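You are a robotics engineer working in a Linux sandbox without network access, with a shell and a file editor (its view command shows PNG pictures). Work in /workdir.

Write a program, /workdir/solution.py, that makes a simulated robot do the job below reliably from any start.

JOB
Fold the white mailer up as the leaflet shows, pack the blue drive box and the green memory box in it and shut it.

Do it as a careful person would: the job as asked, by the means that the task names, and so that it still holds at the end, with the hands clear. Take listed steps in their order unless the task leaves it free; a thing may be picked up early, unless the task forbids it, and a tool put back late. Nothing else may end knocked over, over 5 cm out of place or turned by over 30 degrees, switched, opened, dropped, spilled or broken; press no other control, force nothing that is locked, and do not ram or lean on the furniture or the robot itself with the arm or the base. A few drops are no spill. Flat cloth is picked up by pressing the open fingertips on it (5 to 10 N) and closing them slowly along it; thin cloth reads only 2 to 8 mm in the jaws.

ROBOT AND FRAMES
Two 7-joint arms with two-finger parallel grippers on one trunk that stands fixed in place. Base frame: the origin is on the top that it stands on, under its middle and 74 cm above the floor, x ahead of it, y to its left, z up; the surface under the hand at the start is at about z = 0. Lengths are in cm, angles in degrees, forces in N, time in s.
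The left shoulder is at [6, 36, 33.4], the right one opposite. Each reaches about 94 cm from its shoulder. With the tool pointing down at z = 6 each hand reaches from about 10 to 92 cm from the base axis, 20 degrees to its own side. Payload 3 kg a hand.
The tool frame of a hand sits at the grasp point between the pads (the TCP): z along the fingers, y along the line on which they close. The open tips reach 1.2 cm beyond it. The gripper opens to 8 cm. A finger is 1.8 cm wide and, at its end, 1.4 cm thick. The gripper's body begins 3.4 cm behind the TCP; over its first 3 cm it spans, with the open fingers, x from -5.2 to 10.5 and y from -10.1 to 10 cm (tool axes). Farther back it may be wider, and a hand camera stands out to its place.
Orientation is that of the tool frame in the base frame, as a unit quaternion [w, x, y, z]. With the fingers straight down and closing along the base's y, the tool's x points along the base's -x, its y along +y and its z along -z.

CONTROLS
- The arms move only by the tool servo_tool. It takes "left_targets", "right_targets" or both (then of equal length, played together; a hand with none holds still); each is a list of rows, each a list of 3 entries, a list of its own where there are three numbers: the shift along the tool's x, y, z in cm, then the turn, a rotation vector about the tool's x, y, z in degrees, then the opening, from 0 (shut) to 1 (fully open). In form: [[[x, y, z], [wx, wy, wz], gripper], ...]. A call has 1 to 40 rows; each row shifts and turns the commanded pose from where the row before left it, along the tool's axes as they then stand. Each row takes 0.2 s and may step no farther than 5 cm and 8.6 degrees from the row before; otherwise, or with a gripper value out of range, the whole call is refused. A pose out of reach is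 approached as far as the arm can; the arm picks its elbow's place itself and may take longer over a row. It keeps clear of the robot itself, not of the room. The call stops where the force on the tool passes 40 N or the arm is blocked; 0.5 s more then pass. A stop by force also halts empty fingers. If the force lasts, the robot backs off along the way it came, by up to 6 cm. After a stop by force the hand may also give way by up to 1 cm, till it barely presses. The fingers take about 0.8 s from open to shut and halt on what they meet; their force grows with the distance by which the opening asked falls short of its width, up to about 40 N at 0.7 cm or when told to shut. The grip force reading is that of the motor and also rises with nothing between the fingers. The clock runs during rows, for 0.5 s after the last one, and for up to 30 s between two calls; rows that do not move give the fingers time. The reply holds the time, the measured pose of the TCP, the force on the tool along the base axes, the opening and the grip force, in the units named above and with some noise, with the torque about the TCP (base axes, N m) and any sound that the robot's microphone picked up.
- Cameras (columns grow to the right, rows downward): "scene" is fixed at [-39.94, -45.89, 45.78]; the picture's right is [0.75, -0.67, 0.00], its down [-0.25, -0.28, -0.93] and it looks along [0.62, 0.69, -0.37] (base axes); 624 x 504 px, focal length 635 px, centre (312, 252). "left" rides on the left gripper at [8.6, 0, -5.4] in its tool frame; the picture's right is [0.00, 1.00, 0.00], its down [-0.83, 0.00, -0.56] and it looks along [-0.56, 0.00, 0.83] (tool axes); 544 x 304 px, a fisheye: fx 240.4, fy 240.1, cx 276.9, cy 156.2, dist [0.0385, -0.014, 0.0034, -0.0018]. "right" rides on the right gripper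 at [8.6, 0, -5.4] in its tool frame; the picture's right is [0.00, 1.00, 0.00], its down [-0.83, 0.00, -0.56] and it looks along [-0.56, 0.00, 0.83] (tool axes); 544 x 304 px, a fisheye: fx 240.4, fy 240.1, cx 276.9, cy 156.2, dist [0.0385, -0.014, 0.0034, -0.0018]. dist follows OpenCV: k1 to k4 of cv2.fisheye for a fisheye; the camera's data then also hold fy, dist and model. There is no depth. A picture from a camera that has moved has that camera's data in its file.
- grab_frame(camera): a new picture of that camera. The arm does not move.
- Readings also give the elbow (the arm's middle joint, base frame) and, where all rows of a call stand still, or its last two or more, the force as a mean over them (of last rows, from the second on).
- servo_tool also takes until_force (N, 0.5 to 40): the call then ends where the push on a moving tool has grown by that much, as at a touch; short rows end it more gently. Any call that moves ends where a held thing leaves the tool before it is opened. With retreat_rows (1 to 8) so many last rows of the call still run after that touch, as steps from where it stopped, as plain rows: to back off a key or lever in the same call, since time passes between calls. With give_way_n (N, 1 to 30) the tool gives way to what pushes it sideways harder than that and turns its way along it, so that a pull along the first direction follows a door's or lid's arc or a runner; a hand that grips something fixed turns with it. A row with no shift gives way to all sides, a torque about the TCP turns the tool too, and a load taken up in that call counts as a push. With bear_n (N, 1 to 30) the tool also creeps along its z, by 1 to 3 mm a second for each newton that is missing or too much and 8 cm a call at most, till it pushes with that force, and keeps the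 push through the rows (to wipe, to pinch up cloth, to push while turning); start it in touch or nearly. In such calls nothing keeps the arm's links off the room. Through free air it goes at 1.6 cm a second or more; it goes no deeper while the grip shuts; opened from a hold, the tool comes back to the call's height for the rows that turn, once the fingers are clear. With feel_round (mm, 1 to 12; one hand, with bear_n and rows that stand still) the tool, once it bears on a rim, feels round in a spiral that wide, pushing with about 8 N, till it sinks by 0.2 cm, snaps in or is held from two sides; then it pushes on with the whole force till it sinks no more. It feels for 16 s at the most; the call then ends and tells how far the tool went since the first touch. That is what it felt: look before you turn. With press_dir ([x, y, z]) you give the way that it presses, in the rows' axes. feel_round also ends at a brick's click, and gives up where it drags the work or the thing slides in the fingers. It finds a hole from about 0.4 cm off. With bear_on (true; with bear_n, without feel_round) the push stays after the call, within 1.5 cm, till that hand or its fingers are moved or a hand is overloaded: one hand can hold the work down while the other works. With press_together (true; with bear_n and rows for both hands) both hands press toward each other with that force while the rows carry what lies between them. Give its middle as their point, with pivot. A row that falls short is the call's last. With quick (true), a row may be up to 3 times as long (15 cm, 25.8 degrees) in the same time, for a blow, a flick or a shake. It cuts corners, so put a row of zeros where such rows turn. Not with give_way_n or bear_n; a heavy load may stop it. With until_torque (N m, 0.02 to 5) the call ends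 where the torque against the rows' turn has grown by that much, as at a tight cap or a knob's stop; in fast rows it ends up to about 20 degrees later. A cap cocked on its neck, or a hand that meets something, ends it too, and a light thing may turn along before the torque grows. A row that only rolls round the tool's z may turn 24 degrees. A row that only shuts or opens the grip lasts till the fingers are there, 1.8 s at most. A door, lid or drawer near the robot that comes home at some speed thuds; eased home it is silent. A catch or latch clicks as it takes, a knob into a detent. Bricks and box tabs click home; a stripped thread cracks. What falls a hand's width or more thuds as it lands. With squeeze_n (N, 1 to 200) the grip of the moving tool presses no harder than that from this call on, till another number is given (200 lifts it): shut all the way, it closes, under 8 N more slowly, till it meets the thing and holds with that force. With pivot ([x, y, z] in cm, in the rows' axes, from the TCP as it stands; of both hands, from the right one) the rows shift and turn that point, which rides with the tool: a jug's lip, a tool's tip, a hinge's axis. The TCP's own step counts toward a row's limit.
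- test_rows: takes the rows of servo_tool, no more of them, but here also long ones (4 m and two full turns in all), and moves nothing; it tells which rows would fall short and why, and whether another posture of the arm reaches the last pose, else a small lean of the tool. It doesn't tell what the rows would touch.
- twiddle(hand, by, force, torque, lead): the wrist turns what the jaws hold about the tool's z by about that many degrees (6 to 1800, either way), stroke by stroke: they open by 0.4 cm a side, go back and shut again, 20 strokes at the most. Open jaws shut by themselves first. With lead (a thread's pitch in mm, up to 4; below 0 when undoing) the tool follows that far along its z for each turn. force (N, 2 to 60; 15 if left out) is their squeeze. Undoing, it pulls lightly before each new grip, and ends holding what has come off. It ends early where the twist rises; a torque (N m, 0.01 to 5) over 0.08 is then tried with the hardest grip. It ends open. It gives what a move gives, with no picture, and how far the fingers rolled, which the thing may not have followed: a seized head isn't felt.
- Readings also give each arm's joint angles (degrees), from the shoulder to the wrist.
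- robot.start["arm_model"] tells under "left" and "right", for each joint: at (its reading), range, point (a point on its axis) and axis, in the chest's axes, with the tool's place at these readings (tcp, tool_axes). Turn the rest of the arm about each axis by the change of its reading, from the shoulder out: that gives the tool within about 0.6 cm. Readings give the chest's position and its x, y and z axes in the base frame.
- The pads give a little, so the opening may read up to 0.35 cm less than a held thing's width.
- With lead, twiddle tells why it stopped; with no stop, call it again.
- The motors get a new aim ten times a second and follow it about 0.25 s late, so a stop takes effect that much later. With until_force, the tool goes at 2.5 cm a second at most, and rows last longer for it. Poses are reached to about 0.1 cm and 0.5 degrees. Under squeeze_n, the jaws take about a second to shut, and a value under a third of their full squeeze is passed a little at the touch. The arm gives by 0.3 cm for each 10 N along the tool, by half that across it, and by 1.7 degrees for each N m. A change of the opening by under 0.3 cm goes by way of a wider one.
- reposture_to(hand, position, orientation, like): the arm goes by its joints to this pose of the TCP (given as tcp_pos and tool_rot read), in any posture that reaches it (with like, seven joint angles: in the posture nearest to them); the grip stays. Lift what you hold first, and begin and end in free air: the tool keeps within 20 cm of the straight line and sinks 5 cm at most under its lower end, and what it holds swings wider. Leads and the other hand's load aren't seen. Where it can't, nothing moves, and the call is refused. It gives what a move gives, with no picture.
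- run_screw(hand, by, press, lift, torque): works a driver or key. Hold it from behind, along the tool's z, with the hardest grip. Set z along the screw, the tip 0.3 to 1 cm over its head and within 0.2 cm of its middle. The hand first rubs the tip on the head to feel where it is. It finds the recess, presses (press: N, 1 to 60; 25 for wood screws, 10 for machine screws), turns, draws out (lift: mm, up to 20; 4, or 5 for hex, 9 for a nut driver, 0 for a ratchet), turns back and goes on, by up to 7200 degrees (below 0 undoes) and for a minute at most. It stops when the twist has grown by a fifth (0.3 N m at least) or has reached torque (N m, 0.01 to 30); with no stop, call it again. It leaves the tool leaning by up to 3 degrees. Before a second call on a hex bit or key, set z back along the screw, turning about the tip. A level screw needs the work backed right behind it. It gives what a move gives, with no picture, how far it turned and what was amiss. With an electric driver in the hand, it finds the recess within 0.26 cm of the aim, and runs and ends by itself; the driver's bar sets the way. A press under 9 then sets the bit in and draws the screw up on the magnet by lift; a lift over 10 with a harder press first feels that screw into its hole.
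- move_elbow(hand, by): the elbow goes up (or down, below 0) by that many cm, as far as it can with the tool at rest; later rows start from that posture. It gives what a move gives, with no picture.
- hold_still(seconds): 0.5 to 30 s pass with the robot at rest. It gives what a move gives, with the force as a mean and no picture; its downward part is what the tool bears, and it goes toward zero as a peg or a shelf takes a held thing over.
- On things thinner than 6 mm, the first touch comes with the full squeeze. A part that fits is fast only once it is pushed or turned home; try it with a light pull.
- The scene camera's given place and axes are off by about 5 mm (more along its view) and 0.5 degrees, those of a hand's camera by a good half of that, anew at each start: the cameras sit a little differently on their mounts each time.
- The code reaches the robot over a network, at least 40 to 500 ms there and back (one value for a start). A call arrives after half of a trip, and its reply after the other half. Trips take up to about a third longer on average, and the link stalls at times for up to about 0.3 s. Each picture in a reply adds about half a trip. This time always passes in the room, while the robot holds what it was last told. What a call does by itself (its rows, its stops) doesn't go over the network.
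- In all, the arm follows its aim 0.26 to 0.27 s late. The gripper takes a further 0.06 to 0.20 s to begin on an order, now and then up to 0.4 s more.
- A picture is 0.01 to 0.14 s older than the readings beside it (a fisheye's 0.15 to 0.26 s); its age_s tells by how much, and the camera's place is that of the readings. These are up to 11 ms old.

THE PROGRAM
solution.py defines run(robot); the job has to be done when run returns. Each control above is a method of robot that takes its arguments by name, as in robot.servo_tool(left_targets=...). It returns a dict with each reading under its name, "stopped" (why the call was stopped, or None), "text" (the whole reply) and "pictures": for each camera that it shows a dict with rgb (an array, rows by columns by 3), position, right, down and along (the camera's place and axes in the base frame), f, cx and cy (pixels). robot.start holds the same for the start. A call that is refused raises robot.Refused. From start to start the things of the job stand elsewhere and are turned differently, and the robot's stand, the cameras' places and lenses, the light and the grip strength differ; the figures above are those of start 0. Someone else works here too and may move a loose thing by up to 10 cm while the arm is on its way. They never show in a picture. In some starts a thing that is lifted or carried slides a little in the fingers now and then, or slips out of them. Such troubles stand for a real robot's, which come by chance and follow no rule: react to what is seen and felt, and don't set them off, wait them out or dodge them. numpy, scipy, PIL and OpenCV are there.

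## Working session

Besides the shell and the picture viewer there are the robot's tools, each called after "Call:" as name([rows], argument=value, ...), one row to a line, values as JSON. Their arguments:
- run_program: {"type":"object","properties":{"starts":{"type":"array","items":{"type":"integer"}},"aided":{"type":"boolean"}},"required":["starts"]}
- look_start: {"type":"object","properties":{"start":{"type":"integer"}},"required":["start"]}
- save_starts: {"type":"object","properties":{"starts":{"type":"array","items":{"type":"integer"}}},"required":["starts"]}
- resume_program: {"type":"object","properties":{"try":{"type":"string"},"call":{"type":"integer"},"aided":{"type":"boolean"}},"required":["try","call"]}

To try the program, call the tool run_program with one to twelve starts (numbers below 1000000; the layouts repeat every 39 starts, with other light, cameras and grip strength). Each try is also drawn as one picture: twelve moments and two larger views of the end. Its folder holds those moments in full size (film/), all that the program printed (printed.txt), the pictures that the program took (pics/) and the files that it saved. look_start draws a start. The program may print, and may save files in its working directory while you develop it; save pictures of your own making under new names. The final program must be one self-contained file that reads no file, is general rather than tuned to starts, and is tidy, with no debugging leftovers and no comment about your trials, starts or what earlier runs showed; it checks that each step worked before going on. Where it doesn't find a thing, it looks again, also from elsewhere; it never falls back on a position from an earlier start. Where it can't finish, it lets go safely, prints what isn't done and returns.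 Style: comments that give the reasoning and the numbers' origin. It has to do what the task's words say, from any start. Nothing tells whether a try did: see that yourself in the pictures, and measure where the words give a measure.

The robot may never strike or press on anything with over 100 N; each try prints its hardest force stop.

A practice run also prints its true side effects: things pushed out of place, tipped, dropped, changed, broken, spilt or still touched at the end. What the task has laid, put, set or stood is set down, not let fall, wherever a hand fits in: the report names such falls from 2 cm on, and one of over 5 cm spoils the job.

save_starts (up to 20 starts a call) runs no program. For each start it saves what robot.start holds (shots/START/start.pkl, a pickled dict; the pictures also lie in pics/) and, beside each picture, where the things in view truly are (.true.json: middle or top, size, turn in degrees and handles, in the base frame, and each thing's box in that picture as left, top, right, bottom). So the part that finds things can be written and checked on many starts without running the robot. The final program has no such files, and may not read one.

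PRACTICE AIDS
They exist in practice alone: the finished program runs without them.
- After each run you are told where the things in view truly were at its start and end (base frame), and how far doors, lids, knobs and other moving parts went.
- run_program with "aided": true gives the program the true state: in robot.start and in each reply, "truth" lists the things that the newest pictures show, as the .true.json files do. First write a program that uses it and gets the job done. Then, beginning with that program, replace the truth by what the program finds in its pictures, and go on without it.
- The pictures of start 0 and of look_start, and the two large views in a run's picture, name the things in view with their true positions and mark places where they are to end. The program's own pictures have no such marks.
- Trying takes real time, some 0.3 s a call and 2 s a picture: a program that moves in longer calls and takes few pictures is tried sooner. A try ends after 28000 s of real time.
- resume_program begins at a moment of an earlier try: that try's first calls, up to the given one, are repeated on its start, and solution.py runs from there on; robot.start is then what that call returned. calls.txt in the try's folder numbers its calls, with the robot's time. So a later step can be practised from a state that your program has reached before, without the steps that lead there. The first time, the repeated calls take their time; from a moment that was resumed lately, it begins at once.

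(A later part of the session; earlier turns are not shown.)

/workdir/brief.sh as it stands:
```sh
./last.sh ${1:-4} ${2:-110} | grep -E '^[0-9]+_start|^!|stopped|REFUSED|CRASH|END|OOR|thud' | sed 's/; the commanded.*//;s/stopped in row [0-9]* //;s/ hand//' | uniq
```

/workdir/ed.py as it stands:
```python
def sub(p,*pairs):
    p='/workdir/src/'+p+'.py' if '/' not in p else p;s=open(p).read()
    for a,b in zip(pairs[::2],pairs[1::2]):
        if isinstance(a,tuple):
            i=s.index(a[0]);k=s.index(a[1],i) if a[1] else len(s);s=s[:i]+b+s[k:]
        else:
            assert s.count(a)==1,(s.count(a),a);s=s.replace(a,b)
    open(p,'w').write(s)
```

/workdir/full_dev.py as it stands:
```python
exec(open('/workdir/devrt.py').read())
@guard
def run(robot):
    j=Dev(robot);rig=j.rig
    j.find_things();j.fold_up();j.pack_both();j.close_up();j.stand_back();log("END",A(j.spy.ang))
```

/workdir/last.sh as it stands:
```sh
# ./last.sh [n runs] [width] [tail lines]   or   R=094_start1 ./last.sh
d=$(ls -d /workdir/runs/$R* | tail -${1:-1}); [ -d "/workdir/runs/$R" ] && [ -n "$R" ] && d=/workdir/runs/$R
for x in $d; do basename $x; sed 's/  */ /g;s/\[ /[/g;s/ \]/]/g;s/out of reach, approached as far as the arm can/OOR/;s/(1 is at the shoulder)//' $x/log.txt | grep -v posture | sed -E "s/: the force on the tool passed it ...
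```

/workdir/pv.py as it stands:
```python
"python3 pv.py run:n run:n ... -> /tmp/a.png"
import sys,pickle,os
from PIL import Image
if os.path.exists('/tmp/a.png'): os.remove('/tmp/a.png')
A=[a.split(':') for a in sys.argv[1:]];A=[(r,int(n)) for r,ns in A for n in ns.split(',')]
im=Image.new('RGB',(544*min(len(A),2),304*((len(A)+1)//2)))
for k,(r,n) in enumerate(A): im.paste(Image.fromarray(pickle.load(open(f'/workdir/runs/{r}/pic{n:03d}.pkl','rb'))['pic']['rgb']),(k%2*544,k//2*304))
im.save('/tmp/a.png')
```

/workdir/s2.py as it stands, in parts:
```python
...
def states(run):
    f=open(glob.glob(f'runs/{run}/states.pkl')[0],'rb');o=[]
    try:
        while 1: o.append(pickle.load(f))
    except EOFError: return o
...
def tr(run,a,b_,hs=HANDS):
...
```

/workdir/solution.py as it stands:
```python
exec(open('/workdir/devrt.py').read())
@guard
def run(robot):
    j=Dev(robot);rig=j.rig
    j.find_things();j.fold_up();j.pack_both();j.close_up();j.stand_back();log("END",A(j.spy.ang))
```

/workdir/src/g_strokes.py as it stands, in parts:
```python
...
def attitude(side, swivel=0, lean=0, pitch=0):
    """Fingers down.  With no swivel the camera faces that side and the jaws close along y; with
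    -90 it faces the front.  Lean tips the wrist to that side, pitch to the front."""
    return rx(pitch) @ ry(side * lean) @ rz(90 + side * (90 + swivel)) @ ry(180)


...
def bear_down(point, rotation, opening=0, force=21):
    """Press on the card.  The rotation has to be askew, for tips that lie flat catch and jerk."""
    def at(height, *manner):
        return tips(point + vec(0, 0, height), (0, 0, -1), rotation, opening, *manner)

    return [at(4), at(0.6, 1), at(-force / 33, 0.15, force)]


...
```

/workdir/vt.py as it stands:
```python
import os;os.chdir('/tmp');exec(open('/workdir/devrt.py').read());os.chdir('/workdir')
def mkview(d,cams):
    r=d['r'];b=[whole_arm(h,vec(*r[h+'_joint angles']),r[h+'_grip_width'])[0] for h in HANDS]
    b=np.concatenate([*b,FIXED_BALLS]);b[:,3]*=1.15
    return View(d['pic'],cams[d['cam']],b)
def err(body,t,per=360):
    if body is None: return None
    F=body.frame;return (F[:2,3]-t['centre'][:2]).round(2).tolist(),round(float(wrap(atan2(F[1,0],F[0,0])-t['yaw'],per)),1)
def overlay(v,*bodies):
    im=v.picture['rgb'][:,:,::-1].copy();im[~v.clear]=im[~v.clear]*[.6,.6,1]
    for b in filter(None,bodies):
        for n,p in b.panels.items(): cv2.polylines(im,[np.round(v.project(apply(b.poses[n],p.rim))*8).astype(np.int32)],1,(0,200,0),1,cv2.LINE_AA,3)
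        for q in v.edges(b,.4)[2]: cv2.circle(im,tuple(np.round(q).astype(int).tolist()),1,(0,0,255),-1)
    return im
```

Call:
run_program(starts=[20,21,22,23,24,25,27,28], aided=true)

```text
start 20: the program ran to its end; ended at 1044 s after 415 calls; force stops 0; side effects: none; picture: runs/102_start20/film.png
truly, at the start (base frame, cm): white mailer middle [14.5, -14.8, 0.2], turned -116.0 degrees; blue drive box middle [3.8, 15.9, 0.8], turned 11.0 degrees; white mailer inside top [14.9, -15.0, 0.3], turned -116.0 degrees; green memory box middle [25.4, -46.3, 0.8], turned 103.0 degrees; mailer leaflet middle [55.9, -6.2, 13.3], turned -77.0 degrees; white mailer left lid wing middle [33.7, -13.3, 0.2], turned to 0.0 degrees (shut 90.0, open 0.0); white mailer tuck flap middle [36.3, -25.6, 0.2], turned to -0.0 degrees (shut 90.0, open 0.0); white mailer left back ear middle [26.7, -8.7, 0.2], turned to 0.0 degrees (shut 90.0, open 0.0)
truly, at the end (base frame, cm): white mailer left wall top middle [26.2, -18.1, 6.1], turned to 84.9 degrees (shut 90.0, open 0.0); white mailer left outer wall middle [26.3, -18.4, 3.1], turned to 89.5 degrees (shut 90.0, open 0.0); white mailer left lid wing middle [26.0, -17.3, 3.9], turned to 88.9 degrees (shut 90.0, open 0.0); white mailer left inner wall middle [26.1, -17.7, 3.2], turned to 94.4 degrees (shut 90.0, open 0.0)
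truly, parts that move: white mailer left lid wing turns from 90 (shut) to 0 (open) degrees: 0 at the start, -0.3 to 151.9 on the way, 88.9 at the end; white mailer tuck flap turns from 90 (shut) to 0 (open) degrees: -0 at the start, -0 to 101.1 on the way, 90.4 at the end; white mailer left back ear turns from 90 (shut) to 0 (open) degrees: 0 at the start, 0 to 145 on the way, 89.5 at the end; white mailer right lid wing turns from 90 (shut) to 0 (open) degrees: 0 at the start, 0 to 157.9 on the way, 90.3 at the end; white mailer right back ear turns from 90 (shut) to 0 (open) degrees: 0 at the start, 0 to 146.1 on the way, 89.4 at the end; white mailer lid turns from 90 (shut) to 0 (open) degrees: -0 at the start, -2.1 to 88.5 on the way, 88.5 at the end; white mailer left inner wall turns from 90 (shut) to 0 (open) degrees: 0 at the start, 0 to 104.8 on the way, 94.4 at the end; white mailer left wall top turns from 90 (shut) to 0 (open) degrees: 0 at the start, -0.7 to 89.5 on the way, 84.9 at the end

start 21: the program ran to its end; ended at 1089 s after 404 calls; force stops 1, the hardest at 45 N; side effects: none; picture: runs/102_start21/film.png
truly, at the start (base frame, cm): white mailer middle [25.3, 1.3, 0.2], turned 67.0 degrees; blue drive box middle [27.8, -34.3, 0.8], turned 80.0 degrees; white mailer inside top [24.9, 1.5, 0.3], turned 67.0 degrees; green memory box middle [19.4, 27.6, 0.8], turned -57.0 degrees; white mailer left front ear middle [28.7, -11.9, 0.2], turned to -0.0 degrees (shut 90.0, open 0.0); white mailer right front ear middle [37.0, 8.2, 0.2], turned to -0.0 degrees (shut 90.0, open 0.0); white mailer right inner wall middle [32.3, 18.2, 0.2], turned to 0.0 degrees (shut 90.0, open 0.0); white mailer front wall middle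 [32.9, -1.9, 0.2], turned to 0.0 degrees (shut 90.0, open 0.0); white mailer right wall top middle [31.1, 15.2, 0.2], turned to 0.0 degrees (shut 90.0, open 0.0); white mailer right outer wall middle [29.8, 12.2, 0.2], turned to -0.0 degrees (shut 90.0, open 0.0); white mailer left inner wall middle [18.2, -15.6, 0.2], turned to 0.0 degrees (shut 90.0, open 0.0); white mailer left wall top middle [19.5, -12.6, 0.2], turned to 0.0 degrees (shut 90.0, open 0.0)
truly, at the end (base frame, cm): white mailer middle [27.8, -9.8, 0.2], turned 60.0 degrees; blue drive box middle [27.2, -9.4, 2.7], turned 78.0 degrees; white mailer inside top [27.4, -9.6, 0.3], turned 60.0 degrees; green memory box middle [27.2, -9.3, 1.1], turned 149.0 degrees; white mailer left wall top middle [23.5, -17.2, 6.1], turned to 86.2 degrees (shut 90.0, open 0.0); white mailer left outer wall middle [23.3, -17.5, 3.1], turned to 89.5 degrees (shut 90.0, open 0.0); white mailer left lid wing middle [23.9, -16.4, 3.8], turned to 90.7 degrees (shut 90.0, open 0.0); white mailer left inner wall middle [23.7, -16.8, 3.2], turned to 93.1 degrees (shut 90.0, open 0.0)
truly, parts that move: white mailer left front ear turns from 90 (shut) to 0 (open) degrees: -0 at the start, -0 to 145.4 on the way, 89.4 at the end; white mailer right front ear turns from 90 (shut) to 0 (open) degrees: -0 at the start, -0 to 143.9 on the way, 89.4 at the end; white mailer right inner wall turns from 90 (shut) to 0 (open) degrees: 0 at the start, -0.3 to 110.6 on the way, 89.7 at the end; white mailer front wall turns from 90 (shut) to 0 (open) degrees: 0 at the start, 0 to 90.1 on the way, 84 at the end; white mailer right wall top turns from 90 (shut) to 0 (open) degrees: 0 at the start, 0 to 90 on the way, 89.6 at the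 end; white mailer right outer wall turns from 90 (shut) to 0 (open) degrees: -0 at the start, -0 to 90.4 on the way, 89.5 at the end; white mailer left inner wall turns from 90 (shut) to 0 (open) degrees: 0 at the start, 0 to 107.3 on the way, 93.1 at the end; white mailer left wall top turns from 90 (shut) to 0 (open) degrees: 0 at the start, -0.8 to 90.8 on the way, 86.2 at the end

start 22: the program ran to its end; ended at 1043 s after 422 calls; force stops 0; side effects: none; picture: runs/102_start22/film.png
truly, at the start (base frame, cm): white mailer middle [13.0, 11.4, 0.2], turned -82.0 degrees; blue drive box middle [25.4, 35.8, 0.8], turned -45.0 degrees; white mailer inside top [13.4, 11.4, 0.3], turned -82.0 degrees; green memory box middle [3.5, -16.1, 0.8], turned 77.0 degrees; mailer leaflet middle [53.3, 15.2, 13.3], turned -72.0 degrees; white mailer tuck flap middle [37.2, 14.6, 0.2], turned to -0.0 degrees (shut 90.0, open 0.0); white mailer right lid wing middle [30.8, 3.8, 0.2], turned to 0.0 degrees (shut 90.0, open 0.0); insulating tape middle [66.0, -21.0, 1.0], turned -90.0 degrees; white mailer left lid wing middle [28.2, 23.3, 0.2], turned to 0.0 degrees (shut 90.0, open 0.0); white mailer lid middle [29.4, 13.5, 0.2], turned to -0.0 degrees (shut 90.0, open 0.0)
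truly, at the end (base frame, cm): white mailer left wall top middle [26.3, -18.0, 6.1], turned to 89.4 degrees (shut 90.0, open 0.0); white mailer left outer wall middle [26.4, -18.4, 3.1], turned to 89.5 degrees (shut 90.0, open 0.0); white mailer left lid wing middle [25.7, -17.3, 3.9], turned to 91.3 degrees (shut 90.0, open 0.0); white mailer left inner wall middle [26.2, -17.7, 3.2], turned to 89.9 degrees (shut 90.0, open 0.0)
truly, parts that move: white mailer tuck flap turns from 90 (shut) to 0 (open) degrees: -0 at the start, -0 to 100.2 on the way, 85.2 at the end; white mailer right lid wing turns from 90 (shut) to 0 (open) degrees: 0 at the start, 0 to 158.5 on the way, 91 at the end; white mailer left lid wing turns from 90 (shut) to 0 (open) degrees: 0 at the start, -1.1 to 159.3 on the way, 91.3 at the end; white mailer lid turns from 90 (shut) to 0 (open) degrees: -0 at the start, -1.6 to 93.1 on the way, 93.1 at the end; white mailer left back ear turns from 90 (shut) to 0 (open) degrees: 0 at the start, 0 to 144.3 on the way, 89.4 at the end; white mailer left inner wall turns from 90 (shut) to 0 (open) degrees: 0 at the start, 0 to 111.4 on the way, 89.9 at the end; white mailer back wall turns from 90 (shut) to 0 (open) degrees: -0 at the start, -0 to 88 on the way, 86.6 at the end; white mailer left outer wall turns from 90 (shut) to 0 (open) degrees: -0 at the start, -0 to 90.4 on the way, 89.5 at the end

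start 23: the program ran to its end; ended at 989 s after 385 calls; force stops 1, the hardest at 40 N; side effects: none; picture: runs/102_start23/film.png
truly, at the start (base frame, cm): white mailer middle [13.1, 10.4, 0.2], turned -86.0 degrees; blue drive box middle [28.4, 35.5, 0.8], turned 110.0 degrees; white mailer inside top [13.5, 10.4, 0.3], turned -86.0 degrees; green memory box middle [13.9, -18.6, 0.8], turned 28.0 degrees; mailer leaflet middle [51.4, 18.2, 13.3], turned -97.0 degrees; white mailer tuck flap middle [37.4, 12.0, 0.2], turned to -0.0 degrees (shut 90.0, open 0.0); white mailer lid middle [29.6, 11.5, 0.2], turned to -0.0 degrees (shut 90.0, open 0.0); white mailer right lid wing middle [30.3, 1.7, 0.2], turned to 0.0 degrees (shut 90.0, open 0.0); white mailer left lid wing middle [29.0, 21.3, 0.2], turned to 0.0 degrees (shut 90.0, open 0.0); white mailer back wall middle [21.4, 11.0, 0.2], turned to -0.0 degrees (shut 90.0, open 0.0); white mailer right back ear middle [22.0, 0.1, 0.2], turned to 0.0 degrees (shut 90.0, open 0.0); white mailer left back ear middle [20.6, 21.8, 0.2], turned to 0.0 degrees (shut 90.0, open 0.0); insulating tape middle [66.0, -21.0, 1.0], turned -90.0 degrees; white mailer right outer wall middle [13.9, -1.4, 0.2], turned to -0.0 degrees (shut 90.0, open 0.0); white mailer right wall top middle [14.1, -4.6, 0.2], turned to 0.0 degrees (shut 90.0, open 0.0)
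truly, at the end (base frame, cm): white mailer left wall top middle [25.9, -18.4, 6.1], turned to 89.8 degrees (shut 90.0, open 0.0); white mailer left outer wall middle [26.0, -18.7, 3.1], turned to 89.5 degrees (shut 90.0, open 0.0); white mailer left lid wing middle [25.5, -17.5, 4.0], turned to 93.8 degrees (shut 90.0, open 0.0); white mailer left inner wall middle [25.8, -18.0, 3.2], turned to 89.5 degrees (shut 90.0, open 0.0); mailer leaflet middle [51.4, 18.2, 13.3], turned -97.0 degrees
truly, parts that move: white mailer tuck flap turns from 90 (shut) to 0 (open) degrees: -0 at the start, -0 to 100.3 on the way, 88.6 at the end; white mailer lid turns from 90 (shut) to 0 (open) degrees: -0 at the start, -2.7 to 90.1 on the way, 90.1 at the end; white mailer right lid wing turns from 90 (shut) to 0 (open) degrees: 0 at the start, 0 to 163.9 on the way, 94.1 at the end; white mailer left lid wing turns from 90 (shut) to 0 (open) degrees: 0 at the start, -1.3 to 163.2 on the way, 93.8 at the end; white mailer back wall turns from 90 (shut) to 0 (open) degrees: -0 at the start, -0.1 to 90.8 on the way, 89.2 at the end; white mailer right back ear turns from 90 (shut) to 0 (open) degrees: 0 at the start, 0 to 141.7 on the way, 89.5 at the end; white mailer left back ear turns from 90 (shut) to 0 (open) degrees: 0 at the start, 0 to 143.4 on the way, 89.5 at the end; white mailer right outer wall turns from 90 (shut) to 0 (open) degrees: -0 at the start, -0 to 90.4 on the way, 89.5 at the end

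start 24: the program ran to its end; ended at 1008 s after 363 calls; force stops 1, the hardest at 40 N; side effects: none; picture: runs/102_start24/film.png
truly, at the start (base frame, cm): white mailer middle [22.1, 0.7, 0.2], turned 120.0 degrees; blue drive box middle [22.5, -26.7, 0.8], turned 25.0 degrees; white mailer inside top [21.8, 0.5, 0.3], turned 120.0 degrees; green memory box middle [27.1, 45.0, 0.8], turned -103.0 degrees; white mailer left front ear middle [34.6, -4.6, 0.2], turned to -0.0 degrees (shut 90.0, open 0.0); white mailer left inner wall middle [31.2, -15.2, 0.2], turned to 0.0 degrees (shut 90.0, open 0.0)
truly, at the end (base frame, cm): white mailer middle [27.9, -9.9, 0.2], turned 60.0 degrees; blue drive box middle [27.2, -9.4, 2.7], turned 39.0 degrees; white mailer inside top [27.5, -9.7, 0.3], turned 60.0 degrees; green memory box middle [27.4, -9.8, 1.1], turned -30.0 degrees; white mailer left wall top middle [23.5, -17.3, 6.1], turned to 84.8 degrees (shut 90.0, open 0.0); white mailer left lid wing middle [24.0, -16.6, 3.9], turned to 89.4 degrees (shut 90.0, open 0.0); white mailer left outer wall middle [23.4, -17.5, 3.1], turned to 89.5 degrees (shut 90.0, open 0.0); white mailer left inner wall middle [23.7, -16.9, 3.2], turned to 94.4 degrees (shut 90.0, open 0.0)
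truly, parts that move: white mailer left front ear turns from 90 (shut) to 0 (open) degrees: -0 at the start, -0 to 142.5 on the way, 89.4 at the end; white mailer left inner wall turns from 90 (shut) to 0 (open) degrees: 0 at the start, 0 to 109.2 on the way, 94.4 at the end; white mailer right front ear turns from 90 (shut) to 0 (open) degrees: -0 at the start, -0 to 141.8 on the way, 89.4 at the end; white mailer right wall top turns from 90 (shut) to 0 (open) degrees: 0 at the start, 0 to 94.2 on the way, 89.3 at the end; white mailer right outer wall turns from 90 (shut) to 0 (open) degrees: -0 at the start, -0 to 90.5 on the way, 89.5 at the end; white mailer right inner wall turns from 90 (shut) to 0 (open) degrees: 0 at the start, -0.1 to 100.9 on the way, 90 at the end; white mailer right back ear turns from 90 (shut) to 0 (open) degrees: 0 at the start, 0 to 143.8 on the way, 89.5 at the end; white mailer front wall turns from 90 (shut) to 0 (open) degrees: 0 at the start, -0.2 to 88.1 on the way, 83.9 at the end

start 25: the program ran to its end; ended at 1020 s after 356 calls; force stops 0; side effects: none; picture: runs/102_start25/film.png
truly, at the start (base frame, cm): white mailer middle [17.7, 0.1, 0.2], turned 106.0 degrees; blue drive box middle [20.2, -30.4, 0.8], turned 145.0 degrees; white mailer inside top [17.3, 0.0, 0.3], turned 106.0 degrees; white mailer left front ear middle [28.5, -8.1, 0.2], turned to -0.0 degrees (shut 90.0, open 0.0); white mailer left inner wall middle [22.6, -17.5, 0.2], turned to 0.0 degrees (shut 90.0, open 0.0); white mailer left wall top middle [21.7, -14.4, 0.2], turned to 0.0 degrees (shut 90.0, open 0.0)
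truly, at the end (base frame, cm): white mailer middle [27.9, -9.8, 0.2], turned 60.0 degrees; blue drive box middle [27.3, -9.4, 2.7], turned -100.0 degrees; white mailer inside top [27.5, -9.6, 0.3], turned 60.0 degrees; green memory box middle [27.3, -9.6, 1.1], turned 149.0 degrees; white mailer left wall top middle [23.6, -17.2, 6.1], turned to 84.3 degrees (shut 90.0, open 0.0); white mailer left outer wall middle [23.4, -17.5, 3.1], turned to 89.5 degrees (shut 90.0, open 0.0); white mailer left lid wing middle [24.1, -16.4, 3.9], turned to 94.2 degrees (shut 90.0, open 0.0); white mailer left inner wall middle [23.8, -16.9, 3.2], turned to 94.9 degrees (shut 90.0, open 0.0)
truly, parts that move: white mailer left front ear turns from 90 (shut) to 0 (open) degrees: -0 at the start, -0 to 143.4 on the way, 89.4 at the end; white mailer left inner wall turns from 90 (shut) to 0 (open) degrees: 0 at the start, 0 to 101.3 on the way, 94.9 at the end; white mailer left wall top turns from 90 (shut) to 0 (open) degrees: 0 at the start, -0.7 to 90.6 on the way, 84.3 at the end; white mailer right front ear turns from 90 (shut) to 0 (open) degrees: -0 at the start, -0 to 143.5 on the way, 89.4 at the end; white mailer right wall top turns from 90 (shut) to 0 (open) degrees: 0 at the start, 0 to 93.4 on the way, 88.8 at the end; white mailer right outer wall turns from 90 (shut) to 0 (open) degrees: -0 at the start, -0.1 to 90.5 on the way, 89.5 at the end; white mailer right inner wall turns from 90 (shut) to 0 (open) degrees: 0 at the start, 0 to 109.1 on the way, 90.5 at the end; white mailer front wall turns from 90 (shut) to 0 (open) degrees: 0 at the start, -0.2 to 88.8 on the way, 83.8 at the end

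start 27: the program ran to its end; ended at 1116 s after 355 calls; force stops 1, the hardest at 40 N; side effects: none; picture: runs/102_start27/film.png
truly, at the start (base frame, cm): white mailer middle [12.0, -19.3, 0.2], turned -108.0 degrees; blue drive box middle [13.7, 16.4, 0.8], turned -154.0 degrees; white mailer inside top [12.4, -19.4, 0.3], turned -108.0 degrees; green memory box middle [23.8, -55.3, 0.8], turned -173.0 degrees; mailer leaflet middle [51.4, -12.2, 13.3], turned -75.0 degrees; white mailer left lid wing middle [30.8, -15.0, 0.2], turned to 0.0 degrees (shut 90.0, open 0.0); white mailer tuck flap middle [35.2, -26.7, 0.2], turned to -0.0 degrees (shut 90.0, open 0.0); white mailer left back ear middle [23.2, -11.4, 0.2], turned to 0.0 degrees (shut 90.0, open 0.0); white mailer lid middle [27.8, -24.3, 0.2], turned to -0.0 degrees (shut 90.0, open 0.0)
truly, at the end (base frame, cm): white mailer left wall top middle [26.2, -18.3, 6.1], turned to 85.5 degrees (shut 90.0, open 0.0); white mailer left outer wall middle [26.3, -18.6, 3.1], turned to 89.5 degrees (shut 90.0, open 0.0); white mailer left lid wing middle [26.0, -17.3, 3.9], turned to 94.6 degrees (shut 90.0, open 0.0); white mailer left inner wall middle [26.1, -17.9, 3.2], turned to 93.8 degrees (shut 90.0, open 0.0)
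truly, parts that move: white mailer left lid wing turns from 90 (shut) to 0 (open) degrees: 0 at the start, -0.3 to 164.2 on the way, 94.6 at the end; white mailer tuck flap turns from 90 (shut) to 0 (open) degrees: -0 at the start, -0.7 to 101.2 on the way, 90.3 at the end; white mailer left back ear turns from 90 (shut) to 0 (open) degrees: 0 at the start, 0 to 145.1 on the way, 89.5 at the end; white mailer lid turns from 90 (shut) to 0 (open) degrees: -0 at the start, -2.6 to 88.7 on the way, 88.7 at the end; white mailer right lid wing turns from 90 (shut) to 0 (open) degrees: 0 at the start, 0 to 163.8 on the way, 92.9 at the end; white mailer right back ear turns from 90 (shut) to 0 (open) degrees: 0 at the start, 0 to 142.9 on the way, 89.5 at the end; white mailer back wall turns from 90 (shut) to 0 (open) degrees: -0 at the start, -0.1 to 91.3 on the way, 91.2 at the end; white mailer left inner wall turns from 90 (shut) to 0 (open) degrees: 0 at the start, 0 to 109.2 on the way, 93.8 at the end

start 28: the program ran to its end; ended at 995 s after 348 calls; force stops 1, the hardest at 40 N; side effects: none; picture: runs/102_start28/film.png
truly, at the start (base frame, cm): white mailer middle [27.9, 5.3, 0.2], turned 53.0 degrees; blue drive box middle [23.3, -32.9, 0.8], turned 100.0 degrees; white mailer inside top [27.6, 5.5, 0.3], turned 53.0 degrees; green memory box middle [29.1, 29.9, 0.8], turned 18.0 degrees; white mailer front wall middle [34.5, 0.3, 0.2], turned to 0.0 degrees (shut 90.0, open 0.0); white mailer left front ear middle [27.9, -8.3, 0.2], turned to -0.0 degrees (shut 90.0, open 0.0); white mailer right front ear middle [41.0, 9.0, 0.2], turned to -0.0 degrees (shut 90.0, open 0.0); white mailer right inner wall middle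 [38.9, 19.9, 0.2], turned to 0.0 degrees (shut 90.0, open 0.0); white mailer left outer wall middle [20.8, -4.1, 0.2], turned to -0.0 degrees (shut 90.0, open 0.0); white mailer right wall top middle [36.9, 17.4, 0.2], turned to 0.0 degrees (shut 90.0, open 0.0); white mailer left wall top middle [18.8, -6.8, 0.2], turned to 0.0 degrees (shut 90.0, open 0.0); white mailer right outer wall middle [35.0, 14.7, 0.2], turned to -0.0 degrees (shut 90.0, open 0.0); white mailer left inner wall middle [16.9, -9.3, 0.2], turned to 0.0 degrees (shut 90.0, open 0.0)
truly, at the end (base frame, cm): white mailer middle [27.6, -9.7, 0.2], turned 60.0 degrees; blue drive box middle [26.9, -9.5, 2.7], turned 81.0 degrees; white mailer inside top [27.3, -9.5, 0.3], turned 60.0 degrees; green memory box middle [27.1, -9.5, 1.1], turned -30.0 degrees; white mailer left wall top middle [23.3, -17.1, 6.1], turned to 85.4 degrees (shut 90.0, open 0.0); white mailer left lid wing middle [23.7, -16.4, 3.9], turned to 90.0 degrees (shut 90.0, open 0.0); white mailer left outer wall middle [23.1, -17.4, 3.1], turned to 89.5 degrees (shut 90.0, open 0.0); white mailer left inner wall middle [23.5, -16.8, 3.2], turned to 93.9 degrees (shut 90.0, open 0.0)
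truly, parts that move: white mailer front wall turns from 90 (shut) to 0 (open) degrees: 0 at the start, -0.2 to 85.7 on the way, 84 at the end; white mailer left front ear turns from 90 (shut) to 0 (open) degrees: -0 at the start, -0 to 143.3 on the way, 89.4 at the end; white mailer right front ear turns from 90 (shut) to 0 (open) degrees: -0 at the start, -0 to 142.9 on the way, 89.4 at the end; white mailer right inner wall turns from 90 (shut) to 0 (open) degrees: 0 at the start, -1.5 to 109.3 on the way, 89.7 at the end; white mailer left outer wall turns from 90 (shut) to 0 (open) degrees: -0 at the start, -0.1 to 90.4 on the way, 89.5 at the end; white mailer right wall top turns from 90 (shut) to 0 (open) degrees: 0 at the start, 0 to 91.6 on the way, 89.6 at the end; white mailer left wall top turns from 90 (shut) to 0 (open) degrees: 0 at the start, -0.7 to 90.5 on the way, 85.4 at the end; white mailer right outer wall turns from 90 (shut) to 0 (open) degrees: -0 at the start, -0 to 90.4 on the way, 89.5 at the end
```

```bash
cd /workdir && ./brief.sh 8
```

```text
102_start20
 234>> (left): the held thing left the tool
! 236 setting the blue box aside: the box is not in the jaws
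! 302 packing the green box: the box has been moved
END lw89 T90 rw90 L88 li94 lt85 lo90 F84 B91 ro90 rt88 ri92
102_start21
! 203 rolling a side over: the mailer does not look as it should
! again 207 rolling a side over
 219>> (left) at 45 N
! 219 rolling a side over: (left) at 45 N (the reading
! again 226 rolling a side over
END ri90 F84 rt90 ro90 li93 lt86 rw91 B91 L90 T90 lw91 lo90
102_start22
! 34 setting the blue box aside: the left met nothing where it should
! 49 setting the blue box aside: the box is not where it was put
END T85 rw91 lw91 L93 li90 B87 lo90 lt89 F84 ro90 rt88 ri91
102_start23
 200>> (right) at 40 N
! again 239 lifting a side
END T89 L90 rw94 lw94 B89 ro90 rt88 li90 lo90 lt90 F84 ri91
102_start24
 210>> (right) at 40 N
! again 224 lifting a side
END li94 rt89 ro90 ri90 F84 B91 rw91 L89 lo90 lt85 lw89 T90
102_start25
! 38 setting the blue box aside: the box is not where it was put
! 257 packing the blue box: the right met nothing where it should
END li95 lt84 rt89 ro90 ri90 F84 B91 rw94 lo90 L89 lw94 T90
102_start27
 182>> (right) at 40 N
END lw95 T90 L89 rw93 B91 li94 lt86 lo90 F84 ro90 rt87 ri92
102_start28
 163>> (right) at 40 N
! again 172 lifting a side
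END F84 ri90 lo90 rt90 lt85 ro90 li94 rw89 L88 B91 T90 lw90
```

```bash
cd /workdir && R=102_start21 ./last.sh 1 170 | sed -n '/^17[0-9]/,/^26/p' | head -16; for s in 23 24 28; do R=102_start$s ./last.sh 1 170 | grep -B2 -A4 'at 40 N'; done; sed -n 55,68p src/g_strokes.py; sed -n 115,198p src/g_strokes.py
```

```text
174 t447 L2.9 see [27.4 -9.9 100.4] | rt5 ro21
203 t528 L2.4 l24:1.20 see [27.4 -9.9 100.4] F84 B84 ro90 rt90 ri90 | lfe78 ri1 F51 rt16 ro10 rbe78 B45 lbe79
! 203 rolling a side over: the mailer does not look as it should
207 t534 see [27.1 -9.6 101.] F16 B46 ro3 ri79 | lfe78 ri1 F51 rt16 ro10 rbe78 lbe79
! again 207 rolling a side over
 219>> stopped in row 2 (left hand) at 45 N
! 219 rolling a side over: stopped in row 2 (left hand) at 45 N (the reading
226 t590 L1.9 r20:0.52 r20:0.69 see [24.7 -8.9 106.2] F51 ro7 ri33 | true [-0.3 -0. -0.2] rfe75 ri1 rt14 rbe77 lbe76
! again 226 rolling a side over
234 t609 L2.9 see [27. -9.8 100.4] | ri1 rt14 rbe77 lbe76
 253>> heard: click, click
262 t679 L2.1 r12:0.30 l24:0.45 see [26.2 -9.4 95.] F85 B88 ro91 rt89 ri90 | lbe71
193 t472 L2.9 see [26.9 -9.7 101.] | ro22 rt6
 200>> heard: click, click
 200>> stopped in row 19 (right hand) at 40 N
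212 t523 L1.8 l24:0.56 see [26. -9.6 94.4] F85 B87 ro91 rt89 ri90 | lbe77 lfe80
217 t540 L2.9 see [26.9 4.8 94.9] B84 | lbe77 lfe80
239 t587 R2.7 r15:0.32 see [26.8 5. 94.9] | lbe77 lfe80
! again 239 lifting a side
197 t522 L2.4 l22:0.39 see [26.5 -9.7 98.] F84 B84 ro91 rt89 ri90 |
203 t538 L2.9 see [26.9 4.9 94.9] |
 210>> stopped in row 12 (right hand) at 40 N
224 t588 R2.7 see [26.8 4.9 94.8] |
! again 224 lifting a side
241 t635 R2.6 see [26.8 4.9 95.] lo26 | lo21 lt6
 255>> heard: click, click
151 t406 L2.7 see [29.9 -3.1 100.4] F45 | 
156 t421 L2.9 see [30.2 -9.8 99.8] | 
 163>> stopped in row 2 (right hand) at 40 N
172 t464 L2.7 see [30. -9.9 99.6] ro7 | 
! again 172 lifting a side
186 t506 L2.7 see [30. -9.9 99.6] ro27 | rt4 ro23
 196>> heard: click, click
def pry(side, crease, length, y, rotation, angle):
    """Raise a flap that lies flat: no finger gets under it, so it is pushed on its cut edge and
    taken up by friction, on an arc a little tighter than its own."""
    def at(out, height, *manner):
        return tips((side * (crease + out), y, height), (-side, 0, -1), rotation, 0, *manner)

    stroke = [at(length + 0.8, 4), at(length + 0.6, 0.5, 1), at(length + 0.6, -0.18, 0.1, 6),
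              at(length - 0.33, -0.18, 0.1, 15)]
    for a in np.linspace(0, angle, 7)[1:]:
        radius = length - 0.35 + a / 300
        stroke.append(at(radius * cos(a), radius * sin(a) - 0.25 * cos(a), 0.6))
    return stroke


def take_front(x, rotation, angle):
    """The jaws across the upright front wall, 2 cm deep."""
    wall = shift(x, -5.4, 0) @ rx(90 - angle)
    return gripping([carried(tips((0, 0, z), (0, 0, 0), rotation, opening), wall)
                     for z, opening in ((8.5, 3.2), (4.1, 3.2), (4.1, 0), (4.1, 0))])


def take_side(side, pitch):
    """The jaws across a locked side, not so hard that they draw its tabs."""
    return [tips((8.5 * side, -1, z), (0, 0, 0), attitude(side, -90, 0, pitch), opening, 1.5, squeeze=14)
            for z, opening in [(8.5, 3.4), (3.8, 3.4)] + [(3.8, 0)] * 6]


def hold_front(side, angle):
    """Hold the mailer down by this end of its front wall, leaning out of the other hand's way."""
    hold = take_front(6.2 * side, attitude(side, 0, 17), angle)
    return hold + [carried(hold[-1], shift(0, 0, -0.3), 0.1)._replace(force=10)]


def carry(grip, motions):
    """Take the mailer along by a grip, and let go of it."""
    return (grip + [carried(grip[-1], motion) for motion in motions]
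            + [carried(grip[k], motions[-1]) for k in (1, 1, 1, 0)])


def hold_walls(side, back, front):
    """With the hand lying level, set one finger on each ear of this side and close the jaws:
    friction draws both walls upright, and the mailer is held down."""
    def finger(angle):
        """Where a finger's lower inner edge is.  It rests on the ear's corner, and from 58 degrees
        on with its outer edge on the bevel next to that."""
        along, off, inset = (3.95, 4.85, 0.25) if angle < 58.5 else (4.52, 3.92, FINGER[1])
        return 5.4 + along * cos(angle) - off * sin(angle) - inset, along * sin(angle) + off * cos(angle)

    def at(back, front, rise, front_lift, *manner):
        (y, z), (front_y, front_z) = finger(back), finger(front)
        opening = min(y + front_y, 8)
        pose = shift(7.9 * side, y, z + rise) @ attitude(side, 180, 78, atan2(z - front_z - front_lift, 8.5))
        return Way(pose @ shift(FINGER[0], -np.sign(pose[1, 1]) * opening / 2, -TIP), opening, *manner)

    # The ears' corners lie farther apart than the jaws open, so the back one is drawn in first.
    drawn = next(a for a in np.arange(back, 180, 0.5) if finger(a)[0] + finger(front)[0] <= 8)
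    stroke = [at(back, front, 2.7, 1.2), at(back, front, 0.5, 1.2, 0.6), at(back, front, -0.3, 1.2, 0.15, 12)]
    stroke += [at(a, front, -0.3, 1.2, 0.15) for a in np.linspace(back, drawn, 4)[1:]]
    stroke += [at(drawn, front, -0.3, 0, 0.15), at(drawn, front, -0.5, 0, 0.15, 20)]
    stroke += [at(*angles, -0.5, 0, 0.15) for angles in np.linspace((drawn, front), (90, 90), 17)[1:]]
    return stroke + [at(90, 90, -0.55, 0, 0.15, 20)]


def lift_side(side):
    """Raise a side's whole strip, straight; pushed lower down, it would bend at the wrong crease."""
    stroke = pry(side, 8.83, 12.1, -0.3, attitude(side, -90, -10, 3), 64)
    return stroke + stroke[-1:] * DWELL + [carried(stroke[-1], shift(x * side, 0, z))
                                           for x, z in ((3, -0.7), (6, -3), (8, 0))]


def roll_side(side, outer, top):
    """Stand a lifted side up, roll it over the ears and press its tabs into their slots.  `outer`
    and `top` are the angles that its first two creases have."""
    def at(x, z, opening, lean, *manner, **named):
        rotation = attitude(side, -90, lean)
        return tips((side * x, -0.3, z), (-side, 0, -1), rotation, opening, *manner, **named)

    if top < 35:
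        stroke = [at(22.5, 8, 0, -12), at(21.5, 2.6, 0, -12)]
        stroke += [at(9 + 12 * cos(a), 12 * sin(a) - 1.2, 0, max(0.3 * (a - 100), -12), 1)
                   for a in (19, 30, 40, 50, 60, 70, 80, 90)]
        # Over the ears' edges, 6 cm up; the jaws open so that the other finger comes down outside.
        stroke += [at(8.83 + 4.8 * cos(a), 6.15 + 4.8 * sin(a), (a - 90) / 17.6, 0, 0.7)
                   for a in (105, 120, 135, 150, 165, 178)]
    else:  # it was rolled before and may have sprung back, so the hand leans as it does
        crease = shift(8.83 * side, 0, CARD / 2)
        leans = [crease @ ry(side * (90 - a)) @ inverse(crease) for a in np.linspace(outer, 90, 5)]
        stroke = [carried(at(3.9, 11, 5, 0), leans[0])]
        stroke += [carried(at(3.9, 5, 5, 0), lean, 0.7) for lean in leans]
    stroke += [at(3.9, 5, 5, 0, 0.5), at(3.7, 4, 4.2, 0, 0.5), at(3.7, 2.3, 4.2, 0, 0.5)]
    # A hard pinch, rising, scrapes the tabs over the bottom.  A light one then keeps them over
    # their slots while the palm presses them in, and with none they go fully home.
    lock = [at(5.1, 2.3, 2.5, 0)] * 3 + [at(6.8, 2.3, 0, 0)] + [at(7.16, 2.4, 0, 0, 0.2)] * 6
    lock += [at(6.56, 2.3, 1.2, 0)] * 2 + [at(7.16, 2.3, 0, 0, squeeze=10)] * 7
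    lock += [at(7.16, 1.4, 0, 0, 0.15, 22, squeeze=10)]
    stroke += lock + [way._replace(spare=True) for way in lock] * 2
    stroke += [at(6.56, 1.4, 1.2, 0)] * 3 + [at(6.56, 1.3, 1.2, 0, 0.15, 24)]
    return stroke + [at(5.66, z, 3, 0, 1.5) for z in (2.3, 2.3, 2.3, 8.5)]
```

```bash
cd /workdir && cat > t2.py <<'E'
from s2 import *
tr('102_start21',178,199);print();tr('102_start23',221,236);print();tr('102_start24',207,220);print();tr('102_start28',159,169)
E
python3 t2.py; python3 pv.py 102_start21:174,207
```

```text
178 l[23.8 -0.3 8.3] F[0 0 1] w4.8/0 r[-7.7 1.3 7.7] F[-2 1 13] w8.0/0 
179 l[23.8 -0.3 8.3] F[1 0 0] w4.8/0 r[-7.6 -0.6 7. ] F[-1 -3 22] w8.0/0 
180 l[23.8 -0.3 8.3] F[0 0 0] w4.8/0 r[-7.7 0.1 5.3] F[-2 -1 18] w0.2/0 
181 l[ 7.8 -0.3 5.4] F[0 0 0] w5.0/0 r[-7.6 0. 5.3] F[-1 0 19] w0.2/0 
182 l[ 8.4 -0.3 2.3] F[0 0 0] w1.2/0 r[-7.6 0.1 5.3] F[-1 1 19] w0.2/0 
183 l[ 8.4 -0.2 2. ] F[ 2 5 19] w0.3/18 r[-7.7 0.1 5.2] F[-3 2 15] w0.1/0 
184 l[ 8.3 -0.3 2.3] F[ 0 1 -1] w1.2/0 r[-7.6 0.1 5.3] F[-1 1 18] w0.2/0 
185 l[ 8.3 -0.2 2.2] F[ 4 2 23] w0.3/19 r[-7.7 0.2 5.2] F[-3 2 15] w0.1/0 
186 l[ 8.5 -0.2 2.3] F[ 1 -1 0] w1.2/0 r[-7.6 0.1 5.3] F[ 0 0 18] w0.2/0 
187 l[ 8.4 -0.3 2. ] F[ 3 3 20] w0.3/15 r[-7.7 0.1 5.2] F[-3 2 14] w0.1/0 
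188 l[ 8.5 -0.3 1.3] F[0 0 0] w1.2/0 r[-7.7 0. 5.3] F[ 0 0 17] w0.2/0 
189 l[ 8.4 -0.3 0.9] F[-1 1 -1] w1.2/0 r[-7.7 0. 5.3] F[-2 -1 17] w0.2/0 
190 l[ 8.5 -0.3 0.5] F[-1 -1 1] w1.2/0 r[-7.7 0. 5.3] F[ 0 -1 18] w0.2/0 
191 l[ 8.5 -0.3 0.4] F[ 1 1 12] w1.2/0 r[-7.7 0.1 5.3] F[-2 0 16] w0.2/0 
192 l[ 8.4 -0.2 7.3] F[-1 -1 0] w3.0/0 r[-7.7 0. 5.3] F[-1 -1 17] w0.2/0 
193 l[ 8.4 -0.2 7.3] F[0 0 0] w3.0/0 r[-7.7 -0. 5.7] F[1 0 4] w0.3/0 
194 l[ 8.4 -0.2 7.3] F[0 1 0] w3.0/0 r[-7.7 1.4 10.3] F[0 0 0] w7.9/0 
195 l[ 8.4 -0.2 7.3] F[ 1 -1 0] w3.0/0 
196 l[ 3.9 -2.6 11.8] F[0 0 0] w3.0/0 
197 l[-3.3 1.6 26.7] F[0 0 0] w3.0/0 
199 l[ 5.4 -6.1 26.7] F[0 1 0] w3.0/0 

221 l[ 6.2 -6.3 8.5] F[-1 0 1] w3.4/0 r[-23.1 -0.3 4.3] F[ 0 -1 -1] w8.0/0 
222 l[ 6.2 -5.8 4.1] F[1 0 1] w0.3/37 r[-23.1 -0.3 4.3] F[-1 -1 -1] w8.0/0 
223 l[ 6.2 -5.9 4.1] F[-1 0 8] w0.3/37 r[-23.1 -0.3 4.3] F[0 0 0] w8.0/0 
224 l[ 6.2 -5.9 4.1] F[ 1 3 16] w0.3/37 r[-23.1 -0.3 4.3] F[-1 0 0] w8.0/0 
225 l[ 6.2 -5.9 4.1] F[ 3 3 21] w0.3/37 r[-23.1 -0.3 4.3] F[-1 0 0] w8.0/0 
226 l[ 6.3 -5.9 4.1] F[3 1 8] w0.3/37 r[-23.1 -0.3 4.3] F[0 0 1] w8.0/0 
227 l[ 6.1 -5.9 4.1] F[-6 1 1] w0.3/38 r[-22.4 -0.6 0.4] F[ 8 0 10] w0.0/28 
228 l[ 6.3 -5.9 4.1] F[5 0 8] w0.3/37 r[-22.1 -0.4 0.4] F[-9 -1 13] w0.0/28 
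229 l[ 6.4 -5.9 4.1] F[6 0 4] w0.3/37 r[-22. -0.4 0.4] F[-11 -1 13] w0.0/29 
230 l[ 6.4 -5.9 4.1] F[ 8 -1 5] w0.3/37 r[-22. -0.4 0.4] F[-14 -2 15] w0.0/28 
231 l[ 6.3 -5.9 4.1] F[1 0 5] w0.3/37 r[-15.1 -0.4 11. ] F[ 0 0 -2] w0.0/29 
232 l[ 6.3 -5.9 4.1] F[3 1 7] w0.3/37 r[-23.1 -0.4 10.9] F[0 0 0] w0.0/29 
233 l[ 6.3 -5.8 4. ] F[0 0 1] w3.2/0 r[-23.1 -0.4 10.9] F[ 0 0 -1] w0.0/29 
234 l[ 6.2 -5.8 4.8] F[0 0 1] w3.2/0 r[-23.1 -0.4 10.9] F[0 0 0] w0.0/29 
235 l[ 6.2 -6.3 8.4] F[0 0 0] w3.2/0 r[-23.1 -0.4 10.9] F[1 0 1] w0.0/29 
236 l[ 7.1 -10.4 21.8] F[0 0 0] w3.2/0 r[-23.1 -0.4 10.9] F[1 1 0] w0.0/29 

207 l[ 6.3 -5.9 4.2] F[ 0 -1 1] w0.3/27 r[-23.1 -0.3 4.2] F[0 0 0] w8.0/0 
208 l[ 6.3 -6. 4.1] F[ 5 2 21] w0.3/28 r[-23.1 -0.3 4.3] F[ 0 0 -1] w8.0/0 
209 l[ 6.2 -5.9 4.1] F[ 4 0 11] w0.3/28 r[-23.1 -0.3 4.2] F[1 0 0] w8.0/0 
210 l[ 6.1 -5.9 4.1] F[ 2 -2 0] w0.3/27 r[-22.4 -0.5 0.6] F[-2 1 3] w0.4/0 stopped in row 12 
211 l[ 6.1 -5.9 4.1] F[1 2 9] w0.3/27 r[-22.4 -0.5 0.6] F[-2 1 3] w0.4/0 
212 l[ 6.1 -5.9 4.1] F[0 2 8] w0.3/27 r[-22.3 -0.5 0.5] F[0 0 4] w0.0/29 
213 l[ 6.1 -5.9 4.1] F[-1 1 4] w0.3/27 r[-22.3 -0.5 0.5] F[-2 1 4] w0.0/28 
214 l[ 6.2 -5.9 4.1] F[2 0 8] w0.3/27 r[-22.1 -0.4 0.3] F[-12 -3 19] w0.0/28 
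215 l[ 6.2 -5.9 4.1] F[ 2 1 10] w0.3/28 r[-22.1 -0.4 0.3] F[-14 -2 21] w0.0/29 
216 l[ 6.2 -5.9 4.1] F[ 3 -1 8] w0.3/27 r[-15.2 -0.2 10.7] F[ 1 -1 0] w0.0/29 
217 l[ 6.2 -5.9 4.1] F[ 1 -1 8] w0.3/27 r[-23.3 -0.2 10.7] F[ 0 0 -1] w0.0/29 
218 l[ 6.2 -5.9 4.1] F[1 0 0] w3.2/0 r[-23.3 -0.2 10.7] F[ 0 -1 0] w0.0/28 
219 l[ 6.1 -5.8 4.8] F[1 1 0] w3.2/0 r[-23.3 -0.2 10.7] F[-1 -1 0] w0.0/28 
220 l[ 6.1 -6.3 8.5] F[0 1 1] w3.2/0 r[-23.3 -0.2 10.7] F[ 0 -1 -1] w0.0/29 

159 l[23.1 -0.3 4.3] F[ 0 -1 -1] w4.8/0 r[-16.5 -0. 0.4] F[ 1 1 24] w0.0/28 
160 l[22.8 -0.3 0.3] F[1 0 3] w0.0/33 r[-16.5 -0. 0.4] F[ 1 1 22] w0.0/28 
161 l[22.8 -0.3 0.3] F[3 1 6] w0.0/33 r[-16.5 -0. 0.4] F[ 1 0 22] w0.0/28 
162 l[22.5 -0.3 0.3] F[18 -2 11] w0.0/33 r[-16.5 -0. 0.4] F[ 1 1 22] w0.0/28 
163 l[22.3 -0.2 0.3] F[ 1 0 -1] w0.0/32 r[-16.6 -0. 0.5] F[ 1 -2 3] w0.0/0 stopped in row 2 (
164 l[22.3 -0.2 0.3] F[ 0 -1 0] w0.0/33 r[-16.6 -0. 0.4] F[-2 2 22] w0.0/0 
165 l[15.4 -0.2 10.8] F[0 0 0] w0.0/34 r[-16.6 -0. 0.4] F[-2 1 22] w0.0/0 
166 l[23.5 -0.3 10.8] F[1 0 0] w0.0/33 r[-16.6 -0. 0.4] F[-2 1 23] w0.0/0 
167 l[23.5 -0.3 10.8] F[0 0 1] w0.0/33 r[-16.6 -0. 0.4] F[-3 1 23] w0.0/0 
168 l[23.5 -0.3 10.8] F[0 0 0] w0.0/33 r[-16.5 -0. 0.5] F[0 1 1] w0.0/0 
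169 l[23.5 -0.3 10.8] F[ 0 -1 -1] w0.0/34 r[-16.4 -0.1 4.4] F[1 0 1] w0.0/0 
```

View /tmp/a.png

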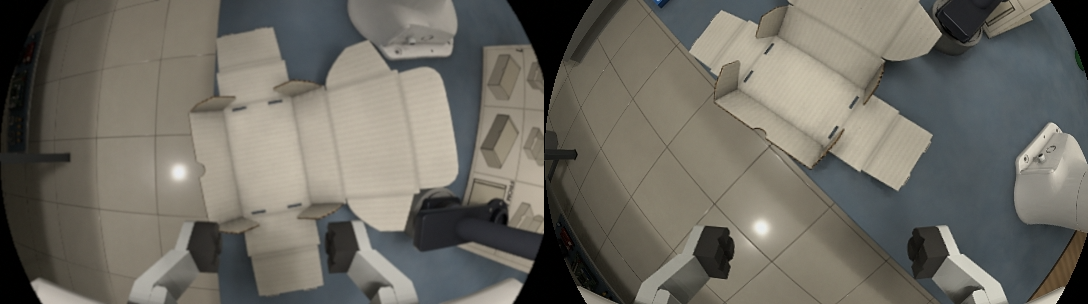

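```bash
cd /workdir && cat > t2.py <<'E'
from s2 import *
R=Rig.__new__(Rig)
for d in sorted(glob.glob('runs/09[8-9]_*')+glob.glob('runs/1[0-9][0-9]_*')):
    if not os.path.exists(d+'/states.pkl') or 'start13' in d: continue
    S=states(os.path.basename(d))
    for a,s in zip(S,S[1:]):
        if s['stopped'] and ' N' in s['stopped']:
            h='left' if 'left hand' in s['stopped'] else 'right';print(d[5:],s['stopped'][11:18],end=' ');tr(d[5:],a['n'],a['n'],[h])
tr('102_start23',198,202);tr('102_start27',180,184)
E
python3 t2.py
```

```text
098_start32 row 2 ( 239 l[ 8.6 -0.5 2.1] F[11 -1 23] w1.4/20 
098_start32 row 9 ( 262 l[14.3 -0.3 9.6] F[0 0 0] w3.0/0 
098_start32 row 10  288 l[16.8 -0.3 7.6] F[0 1 0] w3.4/0 
098_start32 row 18  290 l[12.9 -0.3 4.7] F[1 0 1] w5.0/0 
098_start9 row 24  196 l[14.6 -0.3 9.4] F[0 0 0] w3.0/0 
098_start9 row 26  224 l[15.3 -0.3 8.9] F[0 1 0] w3.2/0 
098_start9 row 20  240 r[-7.9 0.3 6.6] F[-6 2 21] w7.7/0 
098_start9 row 28  243 l[15.8 -0.3 8.5] F[0 0 0] w7.9/0 
098_start9 row 27  273 l[15.6 -0.3 8.7] F[0 0 0] w3.2/0 
099_start4 row 30  80 l[-14.4 7.7 0.5] F[-18 -1 8] w0.0/10 
099_start8 row 10  137 l[14.9 -7.7 0.1] F[ 2 -1 10] w0.0/3 
100_start16 row 4 ( 46 l[-6. 5.5 0.6] F[ 2 2 10] w0.0/2 
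100_start16 row 5 ( 48 l[-7.2 5.4 0.7] F[-1 1 2] w0.0/0 
100_start16 row 10  58 r[-6. 7.7 0.4] F[-1 1 23] w0.0/19 
102_start21 row 2 ( 218 l[ 7.6 -0.2 6.3] F[ 2 9 36] w5.0/1 
102_start23 row 19  199 r[-7.7 -0. 5.3] F[ 0 -3 19] w0.2/0 
102_start24 row 12  209 r[-23.1 -0.3 4.2] F[1 0 0] w8.0/0 
102_start27 row 12  181 r[-7.7 -0. 5.3] F[-2 0 17] w0.1/0 
102_start28 row 2 ( 162 r[-16.5 -0. 0.4] F[ 1 1 22] w0.0/28 
198 l[23.8 -0.3 8.3] F[-1 -1 -1] w4.8/0 r[-7.7 -0. 5.3] F[-2 -1 21] w0.2/0 
199 l[ 7.7 -0.2 5.5] F[ 0 -1 0] w5.0/0 r[-7.7 -0. 5.3] F[ 0 -3 19] w0.2/0 
200 l[ 8.4 -0.2 2.6] F[1 0 0] w0.9/24 r[-7.7 -0. 5.5] F[-1 -1 8] w0.3/0 stopped in row 19 
201 l[ 8.4 -0.2 2.6] F[0 0 0] w0.9/25 r[-7.7 -0. 5.2] F[-2 -1 26] w0.2/0 
202 l[ 8.5 -0.3 2.3] F[0 0 0] w1.2/0 r[-7.7 -0. 5.2] F[-3 -1 25] w0.2/0 
180 l[23.8 -0.3 8.3] F[0 0 0] w4.8/0 r[-7.8 -0.1 5.3] F[ 0 0 18] w0.2/0 
181 l[ 7.7 -0.2 5.4] F[0 1 2] w5.0/0 r[-7.7 -0. 5.3] F[-2 0 17] w0.1/0 
182 l[ 7.9 -0.1 2.4] F[4 1 6] w1.5/20 r[-7.8 -0. 5.5] F[1 1 9] w0.0/0 stopped in row 12 
183 l[ 8. -0.1 2.4] F[ 4 -1 3] w0.9/34 r[-7.8 0.1 5.3] F[-2 5 26] w0.0/0 
184 l[ 8.4 -0.3 2.2] F[-5 0 0] w1.3/2 r[-7.7 0. 5.3] F[-1 1 23] w0.0/0 
```

```bash
cd /workdir && python3 - <<'E'
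from ed import sub
sub('e_rig','''        ways, felt, clicks = [], vec(0, 0, 0), self.clicks
''','''        # The first opening gets a row of its own, which lasts till the fingers are there.
        ways = [Way(frame @ stroke[0].pose, self.aim[hand].opening, squeeze=stroke[0].squeeze)]
        felt, clicks = vec(0, 0, 0), self.clicks
''')
sub('g_strokes','def bear_down(point, rotation, opening=0, force=21):','def bear_down(point, rotation, opening=0.4, force=21):')
sub('j_job','attitude(-1, 0, 8, 3))','attitude(-1, 0, 8, 8))')
E
cp full_dev.py solution.py
```

```text
(no output)
```

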